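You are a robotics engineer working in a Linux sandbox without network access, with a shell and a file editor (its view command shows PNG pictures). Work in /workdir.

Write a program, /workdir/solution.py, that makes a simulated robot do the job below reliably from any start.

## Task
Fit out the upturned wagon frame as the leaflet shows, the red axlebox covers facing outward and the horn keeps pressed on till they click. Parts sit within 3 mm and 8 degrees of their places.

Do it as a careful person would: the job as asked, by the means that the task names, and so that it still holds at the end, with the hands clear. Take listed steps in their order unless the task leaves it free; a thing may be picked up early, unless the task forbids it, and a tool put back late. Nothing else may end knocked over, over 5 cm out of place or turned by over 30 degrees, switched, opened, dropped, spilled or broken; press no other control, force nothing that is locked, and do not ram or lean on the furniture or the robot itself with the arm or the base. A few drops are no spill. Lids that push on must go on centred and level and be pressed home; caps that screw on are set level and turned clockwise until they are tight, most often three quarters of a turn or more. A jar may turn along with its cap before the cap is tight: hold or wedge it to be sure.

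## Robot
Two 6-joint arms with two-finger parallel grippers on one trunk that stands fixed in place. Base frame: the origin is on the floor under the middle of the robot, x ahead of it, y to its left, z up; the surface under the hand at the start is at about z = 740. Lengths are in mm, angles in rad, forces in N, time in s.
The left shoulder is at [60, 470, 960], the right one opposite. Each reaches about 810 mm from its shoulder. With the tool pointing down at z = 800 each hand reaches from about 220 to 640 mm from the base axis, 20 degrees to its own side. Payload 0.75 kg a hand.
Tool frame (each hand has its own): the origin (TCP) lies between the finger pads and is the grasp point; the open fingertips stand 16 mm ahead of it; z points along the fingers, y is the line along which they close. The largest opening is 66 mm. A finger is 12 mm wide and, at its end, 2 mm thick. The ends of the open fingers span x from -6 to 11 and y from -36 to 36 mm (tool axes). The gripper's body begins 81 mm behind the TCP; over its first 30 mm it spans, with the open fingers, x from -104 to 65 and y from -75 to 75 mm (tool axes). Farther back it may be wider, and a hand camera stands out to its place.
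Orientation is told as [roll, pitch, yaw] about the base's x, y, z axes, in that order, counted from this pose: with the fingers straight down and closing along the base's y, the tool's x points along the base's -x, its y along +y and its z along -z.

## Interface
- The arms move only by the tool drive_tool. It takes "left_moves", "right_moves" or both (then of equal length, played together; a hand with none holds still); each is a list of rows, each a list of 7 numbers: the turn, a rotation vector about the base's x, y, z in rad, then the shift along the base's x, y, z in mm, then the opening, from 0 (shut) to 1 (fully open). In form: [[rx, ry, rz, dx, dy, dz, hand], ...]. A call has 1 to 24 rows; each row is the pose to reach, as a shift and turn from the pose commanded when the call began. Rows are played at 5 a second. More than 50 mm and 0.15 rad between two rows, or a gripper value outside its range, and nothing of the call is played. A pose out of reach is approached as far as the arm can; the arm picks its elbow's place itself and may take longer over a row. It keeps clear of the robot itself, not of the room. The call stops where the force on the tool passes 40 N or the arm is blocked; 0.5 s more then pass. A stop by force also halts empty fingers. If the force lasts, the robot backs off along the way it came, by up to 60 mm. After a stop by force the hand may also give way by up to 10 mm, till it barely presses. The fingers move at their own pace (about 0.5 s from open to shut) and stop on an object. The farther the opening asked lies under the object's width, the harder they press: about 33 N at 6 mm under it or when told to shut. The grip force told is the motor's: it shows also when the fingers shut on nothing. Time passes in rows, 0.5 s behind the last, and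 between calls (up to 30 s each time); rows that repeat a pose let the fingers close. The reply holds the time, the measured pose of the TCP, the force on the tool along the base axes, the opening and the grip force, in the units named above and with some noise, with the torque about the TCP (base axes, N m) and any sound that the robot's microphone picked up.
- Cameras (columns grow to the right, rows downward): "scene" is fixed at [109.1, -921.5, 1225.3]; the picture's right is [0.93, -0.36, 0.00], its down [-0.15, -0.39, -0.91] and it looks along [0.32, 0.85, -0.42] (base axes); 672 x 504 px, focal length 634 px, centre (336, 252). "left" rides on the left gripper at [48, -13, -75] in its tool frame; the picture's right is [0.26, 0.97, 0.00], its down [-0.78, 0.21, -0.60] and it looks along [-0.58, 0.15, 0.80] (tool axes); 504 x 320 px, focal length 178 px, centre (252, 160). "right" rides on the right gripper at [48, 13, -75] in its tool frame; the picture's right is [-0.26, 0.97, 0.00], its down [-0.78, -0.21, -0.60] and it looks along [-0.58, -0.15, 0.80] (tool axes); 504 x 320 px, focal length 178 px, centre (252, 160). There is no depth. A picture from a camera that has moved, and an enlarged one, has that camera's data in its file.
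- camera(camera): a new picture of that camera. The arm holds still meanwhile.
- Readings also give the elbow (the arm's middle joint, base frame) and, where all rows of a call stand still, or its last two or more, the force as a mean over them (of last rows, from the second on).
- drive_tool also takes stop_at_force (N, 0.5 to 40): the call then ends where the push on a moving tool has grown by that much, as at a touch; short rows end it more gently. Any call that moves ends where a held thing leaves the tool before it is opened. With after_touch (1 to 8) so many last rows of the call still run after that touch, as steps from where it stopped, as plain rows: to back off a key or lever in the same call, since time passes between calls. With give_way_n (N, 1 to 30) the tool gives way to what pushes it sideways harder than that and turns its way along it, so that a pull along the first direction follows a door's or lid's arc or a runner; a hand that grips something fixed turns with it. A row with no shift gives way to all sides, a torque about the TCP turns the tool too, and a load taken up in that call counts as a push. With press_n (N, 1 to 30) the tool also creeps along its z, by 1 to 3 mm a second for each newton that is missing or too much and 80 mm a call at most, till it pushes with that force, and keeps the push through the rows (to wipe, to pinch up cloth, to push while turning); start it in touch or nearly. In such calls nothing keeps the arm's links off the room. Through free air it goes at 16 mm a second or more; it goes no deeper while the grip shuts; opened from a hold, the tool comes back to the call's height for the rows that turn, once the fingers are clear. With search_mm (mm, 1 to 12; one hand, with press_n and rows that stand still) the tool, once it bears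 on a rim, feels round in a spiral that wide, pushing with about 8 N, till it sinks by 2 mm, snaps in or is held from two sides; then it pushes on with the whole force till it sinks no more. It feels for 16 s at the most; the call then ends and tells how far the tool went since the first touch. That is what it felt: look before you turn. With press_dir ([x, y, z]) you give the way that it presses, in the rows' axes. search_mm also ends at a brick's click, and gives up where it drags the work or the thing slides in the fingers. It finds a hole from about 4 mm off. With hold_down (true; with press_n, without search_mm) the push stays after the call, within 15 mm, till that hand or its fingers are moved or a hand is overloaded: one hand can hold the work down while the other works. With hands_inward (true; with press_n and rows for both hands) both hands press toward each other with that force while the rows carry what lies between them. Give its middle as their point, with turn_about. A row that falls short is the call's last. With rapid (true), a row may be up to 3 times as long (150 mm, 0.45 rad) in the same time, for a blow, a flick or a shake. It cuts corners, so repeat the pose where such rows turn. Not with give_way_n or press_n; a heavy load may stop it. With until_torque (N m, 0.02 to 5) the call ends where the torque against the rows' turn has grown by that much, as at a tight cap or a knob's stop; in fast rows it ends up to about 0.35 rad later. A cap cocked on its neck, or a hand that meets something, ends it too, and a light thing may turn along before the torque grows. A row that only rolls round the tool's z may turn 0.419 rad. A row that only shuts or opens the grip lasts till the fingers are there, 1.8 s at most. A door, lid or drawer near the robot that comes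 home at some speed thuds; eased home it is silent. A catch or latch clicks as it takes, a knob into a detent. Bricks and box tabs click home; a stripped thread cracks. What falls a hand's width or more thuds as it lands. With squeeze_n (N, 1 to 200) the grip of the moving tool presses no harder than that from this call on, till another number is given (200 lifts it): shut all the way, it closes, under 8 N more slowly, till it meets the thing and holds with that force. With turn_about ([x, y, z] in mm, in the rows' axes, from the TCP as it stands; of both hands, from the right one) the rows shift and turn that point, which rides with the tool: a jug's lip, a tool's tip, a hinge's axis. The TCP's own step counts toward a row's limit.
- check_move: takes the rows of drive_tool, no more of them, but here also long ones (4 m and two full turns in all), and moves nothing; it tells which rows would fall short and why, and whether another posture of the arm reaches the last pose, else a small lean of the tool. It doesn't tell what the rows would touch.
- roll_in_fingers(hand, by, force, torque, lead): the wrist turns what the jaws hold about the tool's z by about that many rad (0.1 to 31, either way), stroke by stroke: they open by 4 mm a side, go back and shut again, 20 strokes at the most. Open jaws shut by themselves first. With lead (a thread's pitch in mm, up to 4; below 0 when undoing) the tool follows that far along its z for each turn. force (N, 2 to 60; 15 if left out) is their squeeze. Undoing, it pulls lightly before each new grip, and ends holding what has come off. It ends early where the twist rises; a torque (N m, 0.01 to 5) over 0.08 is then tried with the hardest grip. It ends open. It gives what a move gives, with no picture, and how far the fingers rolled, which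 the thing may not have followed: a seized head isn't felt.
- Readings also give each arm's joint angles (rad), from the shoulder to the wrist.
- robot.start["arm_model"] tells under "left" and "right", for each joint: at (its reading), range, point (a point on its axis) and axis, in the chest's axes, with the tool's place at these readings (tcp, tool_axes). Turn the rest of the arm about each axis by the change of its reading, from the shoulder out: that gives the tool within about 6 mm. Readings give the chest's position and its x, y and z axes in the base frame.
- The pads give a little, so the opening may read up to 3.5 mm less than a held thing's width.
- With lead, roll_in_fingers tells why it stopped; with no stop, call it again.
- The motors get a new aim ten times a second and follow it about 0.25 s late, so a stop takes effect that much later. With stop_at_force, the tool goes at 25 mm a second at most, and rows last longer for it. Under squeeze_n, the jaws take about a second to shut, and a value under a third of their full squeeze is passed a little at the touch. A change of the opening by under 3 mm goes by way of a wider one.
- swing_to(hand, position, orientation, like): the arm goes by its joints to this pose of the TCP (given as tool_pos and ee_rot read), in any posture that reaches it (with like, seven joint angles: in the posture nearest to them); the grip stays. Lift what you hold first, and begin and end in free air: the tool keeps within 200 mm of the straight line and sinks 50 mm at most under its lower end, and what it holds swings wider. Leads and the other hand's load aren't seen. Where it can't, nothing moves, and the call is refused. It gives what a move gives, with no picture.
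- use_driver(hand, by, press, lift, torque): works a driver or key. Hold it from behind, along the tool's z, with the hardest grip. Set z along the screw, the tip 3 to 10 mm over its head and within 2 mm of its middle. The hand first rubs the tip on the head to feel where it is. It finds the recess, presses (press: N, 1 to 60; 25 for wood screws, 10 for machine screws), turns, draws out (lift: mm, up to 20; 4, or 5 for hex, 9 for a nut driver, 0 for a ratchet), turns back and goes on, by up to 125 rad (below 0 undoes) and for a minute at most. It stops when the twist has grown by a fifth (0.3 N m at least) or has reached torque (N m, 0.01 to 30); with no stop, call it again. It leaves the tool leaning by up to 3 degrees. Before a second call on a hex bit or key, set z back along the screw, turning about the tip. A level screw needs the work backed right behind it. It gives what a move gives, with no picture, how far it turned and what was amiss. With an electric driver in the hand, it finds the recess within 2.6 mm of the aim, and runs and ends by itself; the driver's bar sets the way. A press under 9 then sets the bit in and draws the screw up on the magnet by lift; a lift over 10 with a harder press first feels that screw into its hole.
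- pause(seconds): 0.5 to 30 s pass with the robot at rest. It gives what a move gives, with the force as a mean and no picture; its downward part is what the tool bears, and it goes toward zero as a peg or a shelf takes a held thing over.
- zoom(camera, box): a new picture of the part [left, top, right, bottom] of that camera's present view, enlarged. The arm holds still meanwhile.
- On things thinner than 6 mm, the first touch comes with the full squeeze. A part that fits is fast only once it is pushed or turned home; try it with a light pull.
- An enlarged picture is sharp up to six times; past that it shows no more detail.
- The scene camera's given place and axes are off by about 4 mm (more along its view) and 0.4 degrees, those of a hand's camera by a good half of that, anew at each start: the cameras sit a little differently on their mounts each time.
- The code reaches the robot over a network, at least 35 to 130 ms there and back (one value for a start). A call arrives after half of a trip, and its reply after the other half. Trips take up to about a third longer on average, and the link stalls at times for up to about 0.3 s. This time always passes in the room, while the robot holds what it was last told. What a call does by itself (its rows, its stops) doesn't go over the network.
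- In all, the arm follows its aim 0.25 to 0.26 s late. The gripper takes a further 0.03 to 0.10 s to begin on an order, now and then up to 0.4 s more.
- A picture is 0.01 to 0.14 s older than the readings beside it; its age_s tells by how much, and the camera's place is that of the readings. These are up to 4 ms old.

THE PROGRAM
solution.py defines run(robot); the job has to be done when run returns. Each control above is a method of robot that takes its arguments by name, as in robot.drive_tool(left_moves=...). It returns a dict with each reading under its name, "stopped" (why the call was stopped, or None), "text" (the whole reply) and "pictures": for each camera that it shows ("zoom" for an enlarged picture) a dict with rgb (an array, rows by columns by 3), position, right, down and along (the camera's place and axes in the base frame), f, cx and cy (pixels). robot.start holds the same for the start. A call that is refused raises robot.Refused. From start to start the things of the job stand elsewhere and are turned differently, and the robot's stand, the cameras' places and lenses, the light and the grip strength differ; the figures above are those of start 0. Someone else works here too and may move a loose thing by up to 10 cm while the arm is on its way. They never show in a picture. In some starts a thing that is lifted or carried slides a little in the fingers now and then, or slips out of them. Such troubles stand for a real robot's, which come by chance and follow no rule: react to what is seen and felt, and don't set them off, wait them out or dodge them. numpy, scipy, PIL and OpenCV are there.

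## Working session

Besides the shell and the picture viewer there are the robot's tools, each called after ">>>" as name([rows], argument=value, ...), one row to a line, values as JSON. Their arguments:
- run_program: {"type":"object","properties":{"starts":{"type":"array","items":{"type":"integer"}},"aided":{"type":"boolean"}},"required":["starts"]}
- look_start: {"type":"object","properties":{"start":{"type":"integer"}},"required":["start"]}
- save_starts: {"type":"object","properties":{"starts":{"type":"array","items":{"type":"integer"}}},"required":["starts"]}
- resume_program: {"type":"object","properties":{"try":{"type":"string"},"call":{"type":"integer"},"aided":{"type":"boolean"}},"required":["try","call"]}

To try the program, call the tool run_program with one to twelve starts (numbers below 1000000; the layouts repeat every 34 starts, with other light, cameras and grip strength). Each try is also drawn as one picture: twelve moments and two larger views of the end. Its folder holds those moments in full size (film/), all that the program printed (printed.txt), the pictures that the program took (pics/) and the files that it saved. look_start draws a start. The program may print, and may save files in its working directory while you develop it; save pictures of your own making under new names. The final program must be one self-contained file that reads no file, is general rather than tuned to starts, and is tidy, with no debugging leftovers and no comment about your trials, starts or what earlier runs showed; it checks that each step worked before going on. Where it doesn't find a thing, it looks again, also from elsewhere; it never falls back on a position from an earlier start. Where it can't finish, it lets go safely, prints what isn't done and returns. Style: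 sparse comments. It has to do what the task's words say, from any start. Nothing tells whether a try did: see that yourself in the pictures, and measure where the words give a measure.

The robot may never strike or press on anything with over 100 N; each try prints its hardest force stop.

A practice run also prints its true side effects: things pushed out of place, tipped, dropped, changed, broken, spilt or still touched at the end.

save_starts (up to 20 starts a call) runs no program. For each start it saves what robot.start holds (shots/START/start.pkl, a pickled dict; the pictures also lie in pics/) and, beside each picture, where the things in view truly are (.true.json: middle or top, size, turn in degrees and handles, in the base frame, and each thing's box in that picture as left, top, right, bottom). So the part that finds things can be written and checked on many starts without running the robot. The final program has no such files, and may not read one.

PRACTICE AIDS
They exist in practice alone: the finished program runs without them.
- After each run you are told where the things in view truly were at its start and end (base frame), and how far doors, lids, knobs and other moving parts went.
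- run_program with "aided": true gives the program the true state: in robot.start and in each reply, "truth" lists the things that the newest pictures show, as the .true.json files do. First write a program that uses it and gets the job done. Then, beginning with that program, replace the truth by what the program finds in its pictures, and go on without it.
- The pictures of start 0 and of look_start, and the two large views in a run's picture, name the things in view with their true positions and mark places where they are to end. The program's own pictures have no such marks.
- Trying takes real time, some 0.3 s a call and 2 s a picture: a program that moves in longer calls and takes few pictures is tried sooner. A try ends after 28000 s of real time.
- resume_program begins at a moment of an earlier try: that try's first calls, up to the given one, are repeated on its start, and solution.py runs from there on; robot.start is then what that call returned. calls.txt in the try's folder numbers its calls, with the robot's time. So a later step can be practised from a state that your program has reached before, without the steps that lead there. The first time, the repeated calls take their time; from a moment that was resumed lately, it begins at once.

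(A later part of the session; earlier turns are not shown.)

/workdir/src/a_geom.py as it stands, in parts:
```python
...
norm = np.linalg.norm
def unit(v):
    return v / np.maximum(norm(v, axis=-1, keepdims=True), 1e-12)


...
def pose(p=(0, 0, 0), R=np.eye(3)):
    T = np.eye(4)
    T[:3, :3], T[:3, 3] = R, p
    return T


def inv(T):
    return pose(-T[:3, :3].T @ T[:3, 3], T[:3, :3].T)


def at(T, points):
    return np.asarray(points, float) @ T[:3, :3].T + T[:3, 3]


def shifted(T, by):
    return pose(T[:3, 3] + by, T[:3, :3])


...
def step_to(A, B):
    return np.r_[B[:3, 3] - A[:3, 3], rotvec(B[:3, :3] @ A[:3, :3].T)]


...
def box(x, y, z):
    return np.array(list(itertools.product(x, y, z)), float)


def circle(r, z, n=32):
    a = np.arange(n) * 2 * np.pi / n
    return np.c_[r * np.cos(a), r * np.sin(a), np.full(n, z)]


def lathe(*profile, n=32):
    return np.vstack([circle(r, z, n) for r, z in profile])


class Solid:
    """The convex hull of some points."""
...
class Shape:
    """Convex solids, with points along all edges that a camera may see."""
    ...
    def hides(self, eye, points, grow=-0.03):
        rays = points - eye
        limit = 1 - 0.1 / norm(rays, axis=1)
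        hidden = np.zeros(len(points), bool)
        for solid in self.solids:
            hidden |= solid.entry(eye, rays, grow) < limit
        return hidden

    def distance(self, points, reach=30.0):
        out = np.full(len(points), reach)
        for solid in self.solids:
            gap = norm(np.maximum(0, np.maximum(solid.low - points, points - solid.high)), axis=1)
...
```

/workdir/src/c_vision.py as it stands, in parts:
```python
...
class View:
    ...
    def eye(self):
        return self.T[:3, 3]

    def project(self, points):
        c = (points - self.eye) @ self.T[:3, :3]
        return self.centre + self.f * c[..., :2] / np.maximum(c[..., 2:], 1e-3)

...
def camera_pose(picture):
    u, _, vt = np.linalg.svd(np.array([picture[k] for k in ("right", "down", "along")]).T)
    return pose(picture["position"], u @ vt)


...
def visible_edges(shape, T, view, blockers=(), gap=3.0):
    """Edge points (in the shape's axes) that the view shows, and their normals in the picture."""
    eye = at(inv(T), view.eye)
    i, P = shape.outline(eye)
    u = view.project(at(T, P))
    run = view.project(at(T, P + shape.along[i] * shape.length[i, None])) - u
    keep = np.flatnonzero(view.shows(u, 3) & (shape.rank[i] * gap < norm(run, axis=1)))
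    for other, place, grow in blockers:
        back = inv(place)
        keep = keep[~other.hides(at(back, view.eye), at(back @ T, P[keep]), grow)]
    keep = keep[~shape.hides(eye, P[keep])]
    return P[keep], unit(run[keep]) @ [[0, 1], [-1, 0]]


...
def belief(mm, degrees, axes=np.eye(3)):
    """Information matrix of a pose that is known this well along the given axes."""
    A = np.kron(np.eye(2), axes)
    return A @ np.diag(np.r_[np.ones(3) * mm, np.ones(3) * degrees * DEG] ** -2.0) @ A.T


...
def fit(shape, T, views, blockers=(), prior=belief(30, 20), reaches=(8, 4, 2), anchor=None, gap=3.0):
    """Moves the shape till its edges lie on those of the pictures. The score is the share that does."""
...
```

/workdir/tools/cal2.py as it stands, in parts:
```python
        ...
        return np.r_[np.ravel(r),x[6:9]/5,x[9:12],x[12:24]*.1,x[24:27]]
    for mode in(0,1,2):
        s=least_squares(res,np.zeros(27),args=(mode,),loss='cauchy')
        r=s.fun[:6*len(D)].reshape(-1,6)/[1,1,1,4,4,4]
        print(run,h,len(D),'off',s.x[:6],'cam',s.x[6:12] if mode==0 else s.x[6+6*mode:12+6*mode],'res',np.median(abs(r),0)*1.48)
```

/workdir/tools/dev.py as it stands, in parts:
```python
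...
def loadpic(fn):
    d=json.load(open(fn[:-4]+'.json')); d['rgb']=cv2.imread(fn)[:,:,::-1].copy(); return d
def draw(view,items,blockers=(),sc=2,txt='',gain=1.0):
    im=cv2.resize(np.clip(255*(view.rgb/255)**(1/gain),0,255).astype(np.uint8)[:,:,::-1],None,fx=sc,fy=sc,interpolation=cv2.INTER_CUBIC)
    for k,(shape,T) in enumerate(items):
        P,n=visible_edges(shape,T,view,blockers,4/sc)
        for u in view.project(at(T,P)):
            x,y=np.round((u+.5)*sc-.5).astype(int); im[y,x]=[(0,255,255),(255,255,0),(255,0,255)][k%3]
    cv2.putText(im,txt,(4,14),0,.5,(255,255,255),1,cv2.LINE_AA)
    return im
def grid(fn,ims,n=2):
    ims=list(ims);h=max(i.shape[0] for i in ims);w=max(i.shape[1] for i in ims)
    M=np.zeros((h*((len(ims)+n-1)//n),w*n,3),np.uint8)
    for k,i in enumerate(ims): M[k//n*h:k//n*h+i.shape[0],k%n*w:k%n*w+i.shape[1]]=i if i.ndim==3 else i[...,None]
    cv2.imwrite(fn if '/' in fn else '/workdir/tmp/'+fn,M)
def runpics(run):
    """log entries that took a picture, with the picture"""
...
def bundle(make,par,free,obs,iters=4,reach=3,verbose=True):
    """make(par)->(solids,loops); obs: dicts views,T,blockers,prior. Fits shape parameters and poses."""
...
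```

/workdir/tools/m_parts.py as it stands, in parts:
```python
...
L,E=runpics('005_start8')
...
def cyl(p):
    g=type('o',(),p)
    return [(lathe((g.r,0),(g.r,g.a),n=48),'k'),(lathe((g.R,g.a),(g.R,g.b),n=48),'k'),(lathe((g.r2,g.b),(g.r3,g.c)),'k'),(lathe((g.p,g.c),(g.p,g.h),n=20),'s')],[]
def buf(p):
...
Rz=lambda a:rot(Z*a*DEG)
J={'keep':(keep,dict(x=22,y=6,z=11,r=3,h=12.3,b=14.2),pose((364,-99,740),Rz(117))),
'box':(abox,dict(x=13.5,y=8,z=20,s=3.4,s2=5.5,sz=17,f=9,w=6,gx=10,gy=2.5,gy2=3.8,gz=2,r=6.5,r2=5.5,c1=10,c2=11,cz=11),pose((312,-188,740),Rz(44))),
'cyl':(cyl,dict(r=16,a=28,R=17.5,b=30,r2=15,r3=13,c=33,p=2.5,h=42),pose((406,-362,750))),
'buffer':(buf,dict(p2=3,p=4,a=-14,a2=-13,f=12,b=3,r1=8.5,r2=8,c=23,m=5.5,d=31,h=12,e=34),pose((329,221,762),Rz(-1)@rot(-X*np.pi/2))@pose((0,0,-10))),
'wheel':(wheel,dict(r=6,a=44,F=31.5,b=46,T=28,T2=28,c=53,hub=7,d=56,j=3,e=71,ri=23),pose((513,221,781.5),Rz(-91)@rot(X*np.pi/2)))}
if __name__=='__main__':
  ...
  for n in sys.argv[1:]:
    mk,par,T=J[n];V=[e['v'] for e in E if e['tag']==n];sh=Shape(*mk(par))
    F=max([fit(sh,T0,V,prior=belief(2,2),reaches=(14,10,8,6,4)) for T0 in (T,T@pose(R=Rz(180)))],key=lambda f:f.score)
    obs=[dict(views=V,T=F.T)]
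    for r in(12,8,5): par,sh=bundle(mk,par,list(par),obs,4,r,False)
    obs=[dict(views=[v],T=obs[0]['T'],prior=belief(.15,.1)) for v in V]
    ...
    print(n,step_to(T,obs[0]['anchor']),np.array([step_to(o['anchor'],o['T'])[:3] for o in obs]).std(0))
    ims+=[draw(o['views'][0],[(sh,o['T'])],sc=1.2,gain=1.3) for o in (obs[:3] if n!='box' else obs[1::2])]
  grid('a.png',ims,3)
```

View /workdir/tmp/a.png

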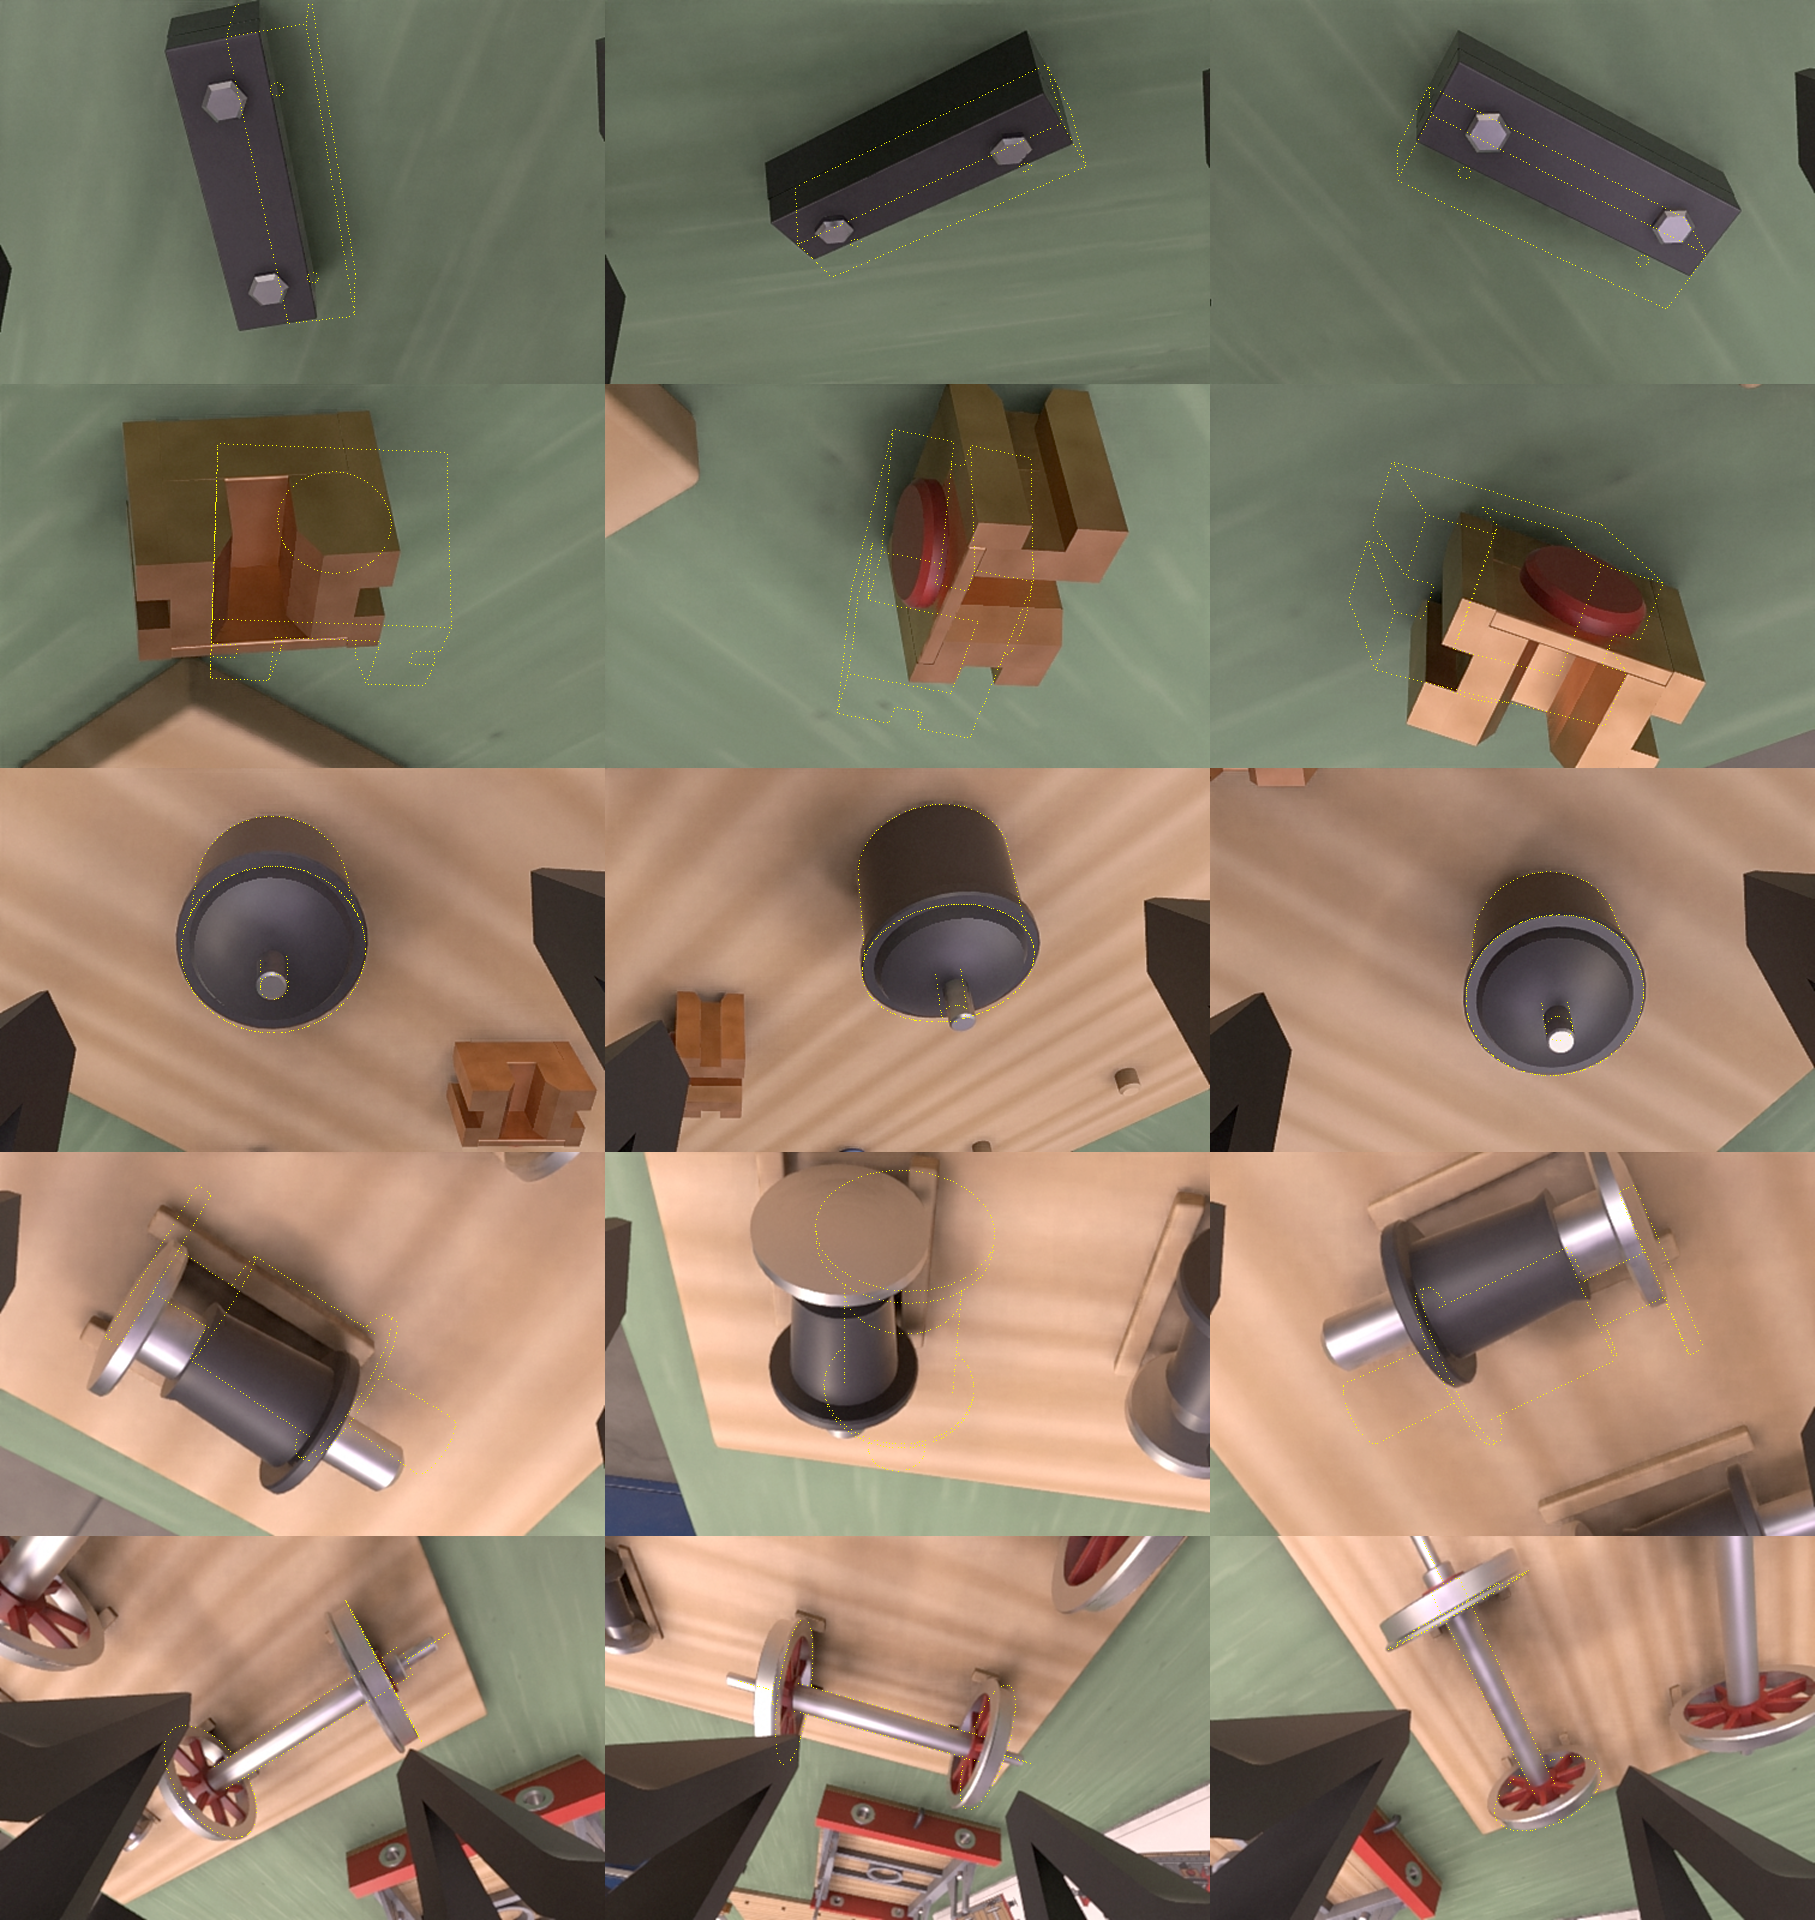

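```bash
cd /workdir/tools; sed -i "s/for mode in(0,1,2)/for mode in(0,)/; s/'res',np.median/'shift',s.x[24:27],'res',np.median/" cal2.py; python3 cal2.py
```

```text
004_start2 right 14 off [-0.72 -0.58  0.78  2.36 -0.96 -1.46] cam [ 3.31  0.28 -2.78  0.09 -0.12  0.01] shift [-0.27 -0.16 -0.06] res [0.21 0.19 0.33 0.14 0.19 0.06]
004_start2 left 16 off [ 1.06  0.09 -0.26 -2.35  1.07  0.35] cam [-2.05 -0.64  4.46  0.23 -0.03  0.02] shift [ 0.35 -0.19 -0.09] res [0.21 0.3  0.15 0.06 0.08 0.04]
004_start5 right 15 off [-0.33 -0.46  0.66  1.32 -1.04 -3.85] cam [ 2.63  3.33  0.79 -0.06 -0.06 -0.07] shift [-0.45 -0.01  0.08] res [0.36 0.44 0.71 0.16 0.13 0.1 ]
004_start5 left 16 off [ 1.08 -0.34  0.1  -3.14  1.34  1.73] cam [-2.53  1.86  1.35  0.47  0.04 -0.03] shift [2.54 0.82 0.09] res [0.43 0.43 0.43 0.16 0.22 0.09]
004_start8 right 16 off [ 0.59 -0.06  0.23 -1.05  2.06 -2.66] cam [ 0.79 -3.33 -1.77  0.17 -0.01  0.08] shift [ 9.4  -1.69 -0.02] res [0.16 0.27 0.24 0.14 0.05 0.1 ]
004_start8 left 16 off [ 1.06 -0.03 -0.04 -2.22  3.28 -1.16] cam [ 0.74  0.6  -2.9  -0.1   0.13 -0.02] shift [10.89 -0.53  0.14] res [0.32 0.22 0.32 0.06 0.11 0.08]
```

```bash
cd /workdir/tools; sed -i "s/mk,par,T=J\[n\];/mk,par,T=J[n];T=shifted(T,[-9.7,1.2,0]);/; s/a=28,R=17.5,b=30,r2=15,r3=13,c=33/a=27,R=17.5,b=30,r2=15,r3=13,c=32/; s/a=44,F=31.5,b=46,T=28,T2=28,c=53,hub=7,d=56/a=43,F=31.5,b=45,T=28,T2=28,c=52,hub=6,d=57/" m_parts.py
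sed -i "s/(lathe((g.r2,g.b),(g.r3,g.c)),'k'),(lathe((g.p,g.c)/(lathe((g.r2,g.b),(g.r2,g.c)),'k'),(lathe((g.p,g.c+2)/; s/r3=13,//; s/for r in(12,8,5)/for r in(6,5,4)/; s/sc=1.2,gain=1.3) for o in (obs\[:3\] if n!='box' else obs\[1::2\])/sc=1,gain=1.3) for o in (obs[:3] if n!='box' else obs[1::2])/" m_parts.py; python3 m_parts.py keep box cyl buffer wheel
```

```text
score 0.859 x=21.93 y=5.94 z=11.99 r=2.38 h=14.16 b=14.47
keep [ 0.86 -0.57  0.3  -0.02  0.    3.14] [0.08 0.16 0.09]
score 0.902 x=13.52 y=7.98 z=19.91 s=3.34 s2=5.55 sz=16.38 f=8.76 w=6.17 gx=10.05 gy=2.44 gy2=3.89 gz=2.46 r=6.21 r2=6.21 c1=10.53 c2=10.53 cz=10.84
box [-0.26 -0.34  0.43  0.01 -0.   -3.13] [0.07 0.11 0.21]
score 0.702 r=15.94 a=25.42 R=17.34 b=25.45 r2=14.79 c=29.40 p=2.47 h=40.48
cyl [ 1.1  -0.03  2.08  0.   -0.01  0.08] [0.21 0.17 0.15]
score 0.751 p2=2.65 p=4.02 a=-15.39 a2=-14.08 f=12.00 b=1.88 r1=8.24 r2=7.63 c=21.84 m=5.04 d=29.31 h=12.03 e=31.41
buffer [-1.2   0.25 -0.49  0.04  3.01  0.01] [0.18 0.36 0.05]
score 0.756 r=5.98 a=41.93 F=31.65 b=42.08 T=30.92 T2=28.39 c=50.39 hub=6.02 d=56.34 j=2.86 e=70.59 ri=24.83
wheel [-1.07 -0.32 -0.16  3.13 -0.05  0.01] [0.2  0.15 0.15]
```

View /workdir/tmp/a.png

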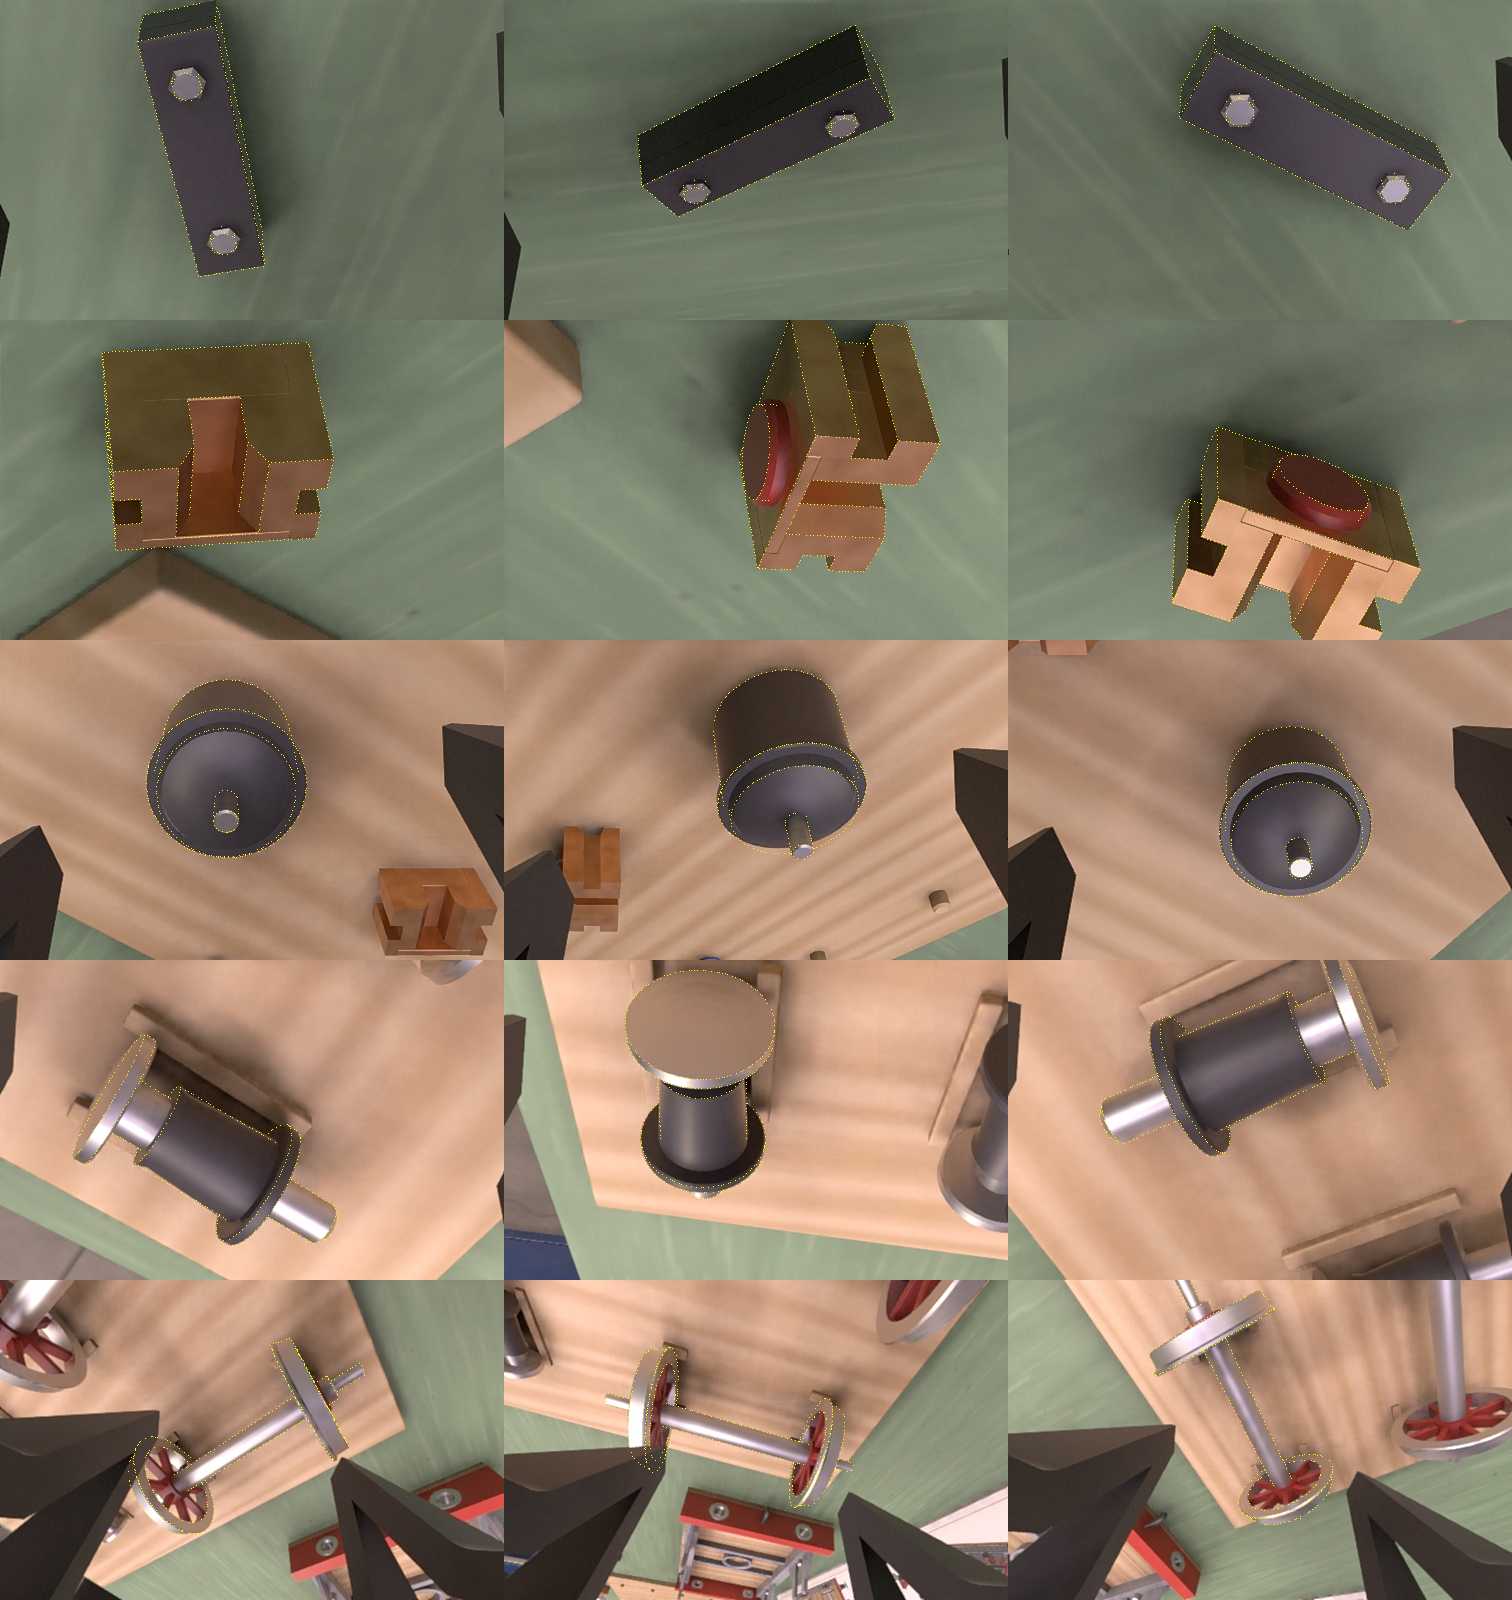

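```bash
cd /workdir/tools; python3 - <<'E'
from m_parts import *
def cr(im,x,y,w,h,s): return cv2.resize(im[y:y+h,x:x+w,::-1],None,fx=s,fy=s,interpolation=cv2.INTER_CUBIC)
P=lambda n:loadpic(f'../runs/002_start0/pics/{n}_zoom.png')['rgb']
grid('a.png',[cr(E[14]['pic']['rgb'],220,40,180,180,2.6),cr(E[17]['pic']['rgb'],120,30,180,180,2.6),cr(P('013'),40,85,110,110,4.2),cr(P('011'),385,25,110,110,4.2),cr(P('012'),340,50,180,180,2.6),cr(E[26]['pic']['rgb'],130,0,140,140,3.3)],3)
E
```

```text
(no output)
```

View /workdir/tmp/a.png

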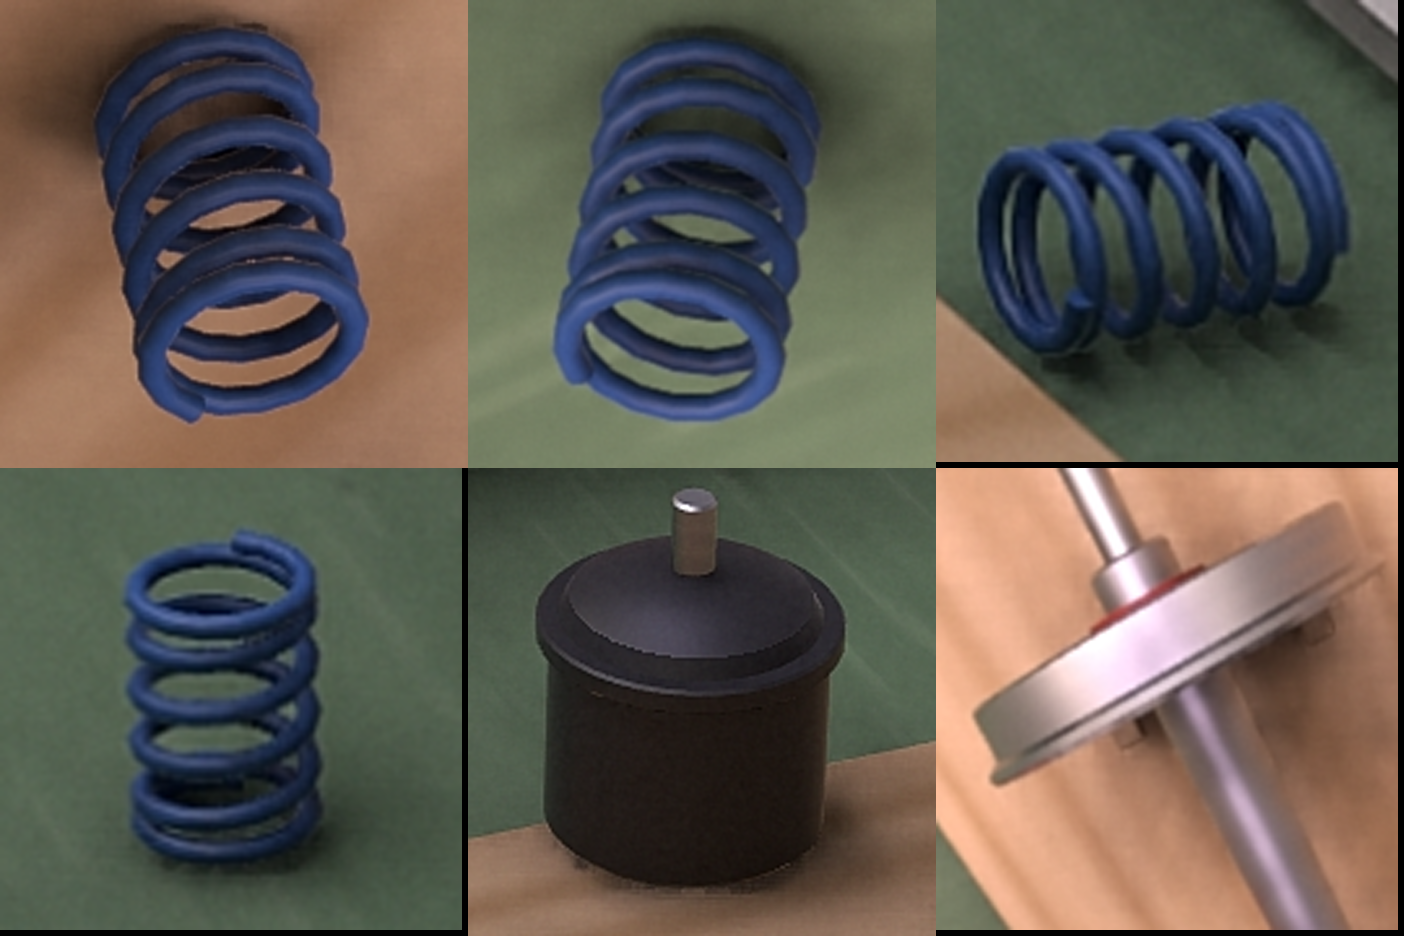

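```bash
cd /workdir; cat >> src/a_geom.py <<'E'
class Coil(Shape):
    """A wire wound round z. To other things it is a plain cylinder."""

    def __init__(self, radius, wire, turns, heights):
        self.wire = wire
        ends = (heights[0] - wire, heights[-1] + wire)
        self.solids = [Solid(lathe((radius, ends[0]), (radius + wire, ends[0] + 2 * wire),
                                   (radius + wire, ends[1] - 2 * wire), (radius, ends[1]), n=16), "blue")]
        self.corners = self.hull = self.solids[0].corners
        t = np.linspace(turns[0], turns[-1], 400)
        self.line = np.c_[radius * np.cos(2 * np.pi * t), radius * np.sin(2 * np.pi * t), np.interp(t, turns, heights)]
        step = np.tile(np.gradient(self.line, axis=0), (2, 1))
        self.along, self.length = unit(step), norm(step, axis=1)
        self.rank = np.arange(len(step)) * 0.618034 % 1

    def outline(self, eye):
        side = self.wire * unit(np.cross(self.along[:len(self.line)], self.line - eye))
        return np.arange(len(self.along)), np.vstack([self.line + side, self.line - side])

    def hides_own(self, eye, points):
        wire = self.line - eye
        t = unit(points - eye) @ wire.T
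        within = (wire ** 2).sum(1) - t ** 2 < self.wire ** 2
        return (within & (t < norm(points - eye, axis=1)[:, None] - self.wire)).any(1)


E
python3 - <<'E'
import re
s=open('/workdir/src/a_geom.py').read()
s=s.replace("""        return hidden

    def distance(self, points, reach""","""        return hidden

    hides_own = hides

    def distance(self, points, reach""")
open('/workdir/src/a_geom.py','w').write(s)
s=open('/workdir/src/c_vision.py').read()
s=s.replace("shape.hides(eye, P[keep])","shape.hides_own(eye, P[keep])")
open('/workdir/src/c_vision.py','w').write(s)
E
cd tools; cat > m2.py <<'E'
from m_parts import *
import m_parts
def cyl(p):
    g=type('o',(),p)
    return [(lathe((g.r-1.5,g.z-1.5),(g.r,g.z),(g.r,g.a-2),n=48),'k'),(lathe((g.R,g.a-2),(g.R,g.a),n=48),'k'),(lathe((g.r2,g.a),(g.r2,g.c),(g.p,g.d)),'k'),(lathe((g.p,g.d),(g.p,42),n=20),'s')],[]
def wheel(p):
    g=type('o',(),p);S=[(lathe((g.r,-g.a),(g.r,g.a)),'s')];Lp=[]
    for s in(1,-1):
        S+=[(lathe((g.F,s*g.a),(g.F,s*(g.a+1.5)),n=64),'s'),(lathe((g.T,s*(g.a+1.5)),(g.T2,s*g.c),n=64),'s'),(lathe((g.hub,s*g.c),(g.hub,s*g.d)),'s'),(lathe((g.j,s*g.d),(g.j,s*g.e),n=20),'s')]
        Lp+=[(circle(g.ri,s*(g.a-.01),64),-s*Z),(circle(g.ri,s*(g.c+.01),64),s*Z)]
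    return S,Lp
ims=[]
for n,mk,par in[('cyl',cyl,dict(r=16,z=1.5,a=28,R=17.4,r2=15,c=31,d=34,p=2.5)),('wheel',wheel,dict(r=6,a=42,F=31.5,T=28.5,T2=28.3,c=50.4,hub=6,d=56.3,j=3,e=70.6,ri=24.8))]:
    T=shifted(J[n][2],[-9.7,1.2,0]);V=[e['v'] for e in E if e['tag']==n];sh=Shape(*mk(par))
    F=fit(sh,T,V,prior=belief(2,2),reaches=(10,8,6,4))
    obs=[dict(views=[v],T=F.T,prior=belief(.2,.1)) for v in V]
    for r in(3,2): par,sh=bundle(mk,par,list(par),obs,4,r,r==2)
    print(step_to(T,F.T))
p=np.array([4.9,.8,1,5,6,.8,2.4,15.6,17.2])
mk=lambda p:Coil(p[0],p[1],[0,*p[2:5]],p[5:9])
obs=[]
for V,P in(([e['v'] for e in E[13:16]],(509,-285,750)),([e['v'] for e in E[16:19]],(340,40,740))):
    T=shifted(pose(P),[-9.7,1.2,0]);sh=mk(p)
    Fs=[fit(sh,T@pose(R=Rz(a)),V,prior=belief(2,(1,1,30)),reaches=(14,10,8,6,4,2)) for a in range(0,360,30)]
    F=max(Fs,key=lambda f:f.score);print(np.array([f.score for f in Fs]),step_to(T,F.T))
    obs+=[[v,F.T,F.T] for v in V]
def sc(p,up=False):
    sh=mk(p);s=0
    for o in obs:
        F=fit(sh,o[1],[o[0]],prior=belief(.3,(.3,.3,10)),reaches=(4,2),anchor=o[2],gap=1);s+=F.score/6
        if up:o[1]=F.T
    return s
best=sc(p,True)
for st in(.2,.1,.1,.05,.03):
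    for i in range(9):
        for d in(st,-st):
            q=p.copy();q[i]+=d*(.4 if i<2 else 1);s=sc(q)
            if s>best:best,p=sc(q,True),q;break
print(best,p)
grid('a.png',[draw(o[0],[(mk(p),o[1])],sc=2)[:,:] [max(0,int(u[1]*2)-200):int(u[1]*2)+200,int(u[0]*2)-150:int(u[0]*2)+150] for o in obs for u in [o[0].project(at(o[1],[0,0,9]))]],6)
E
python3 m2.py
cat > m_fing.py <<'E'
from dev import *
import kin
L,E=runpics('005_start13')
def finger(p,s,w):
    a,b=p[0:4],p[4:10]
    tip=box((a[0],a[1]),(a[2],a[3]),(p[10],))
    root=[(b[0],b[2],-25),(b[1],b[2],-25),(b[4],b[3],-25),(b[5],b[3],-25)]
    return (np.vstack([tip,root])+[0,w/2,0])*[1,s,1]
def shape(p,w):
    sh=Shape([(finger(p,s,w),'k') for s in(1,-1)],spacing=.4)
    sh.rank[sh.P[:,2]<-24]=99; sh.round[:]=True
    return sh
if __name__=='__main__':
  p=np.array([-5.2,5.2,0,1.7,-19,16,4.5,19,-19,16,16.])
  ims=[]
  for h in('right','left'):
    obs=[]
    for e in E:
        if e['tag']=='fing' and e['args']['camera']==h:
            Tr=pose(*kin.pose(e['last'],h));obs.append((View(e['pic'],inv(Tr)@camera_pose(e['pic'])),e['last'][h+'_gripper_width']))
    print(obs[0][0].T)
    sh=shape(p,obs[0][1])
    F=max([fit(sh,pose(d),[obs[0][0],obs[1][0]],prior=belief(4,.2),reaches=(12,8,6,4,3)) for d in itertools.product((-3,0,3),repeat=3)],key=lambda f:f.score)
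    print(F.score,step_to(np.eye(4),F.T))
    for k in(1,5,9): ims.append(draw(obs[k][0],[(shape(p,obs[k][1]),F.T)],sc=1.2,gain=1.8))
  grid('b.png',ims,3)
E
python3 m_fing.py
```

```text
score 0.662 r=15.94 z=1.49 a=26.94 R=17.39 r2=14.96 c=31.07 d=34.00 p=2.48
[ 1.17 -0.08  0.19 -0.   -0.01 -0.06]
score 0.779 r=5.98 a=41.59 F=31.12 T=29.40 T2=28.44 c=50.29 hub=6.01 d=56.25 j=2.86 e=70.57 ri=24.83
[-0.88 -0.43 -0.11  0.01  0.    0.01]
[0.6  0.61 0.57 0.56 0.57 0.57 0.57 0.59 0.58 0.6  0.61 0.62] [ 0.85  0.11  0.24 -0.01  0.01 -0.5 ]
[0.53 0.52 0.52 0.52 0.55 0.54 0.52 0.53 0.5  0.55 0.51 0.51] [-1.35 -1.11 -0.28 -0.02  0.01 -1.34]
0.6562385830349813 [ 5.02  0.93  1.1   4.8   6.    1.    2.2  15.4  17.1 ]
[[ -0.26  -0.77  -0.58  48.13]
 [  0.97  -0.21  -0.15  12.36]
 [  0.    -0.6    0.8  -76.44]
 [  0.     0.     0.     1.  ]]
0.6894687364848546 [ 2.61  0.42  0.67 -0.    0.01 -0.  ]
[[  0.26  -0.77  -0.58  47.51]
 [  0.97   0.21   0.15 -13.8 ]
 [  0.    -0.6    0.8  -74.88]
 [  0.     0.     0.     1.  ]]
0.6882315985847758 [ 3.12 -2.01 -5.04  0.    0.01  0.  ]
```

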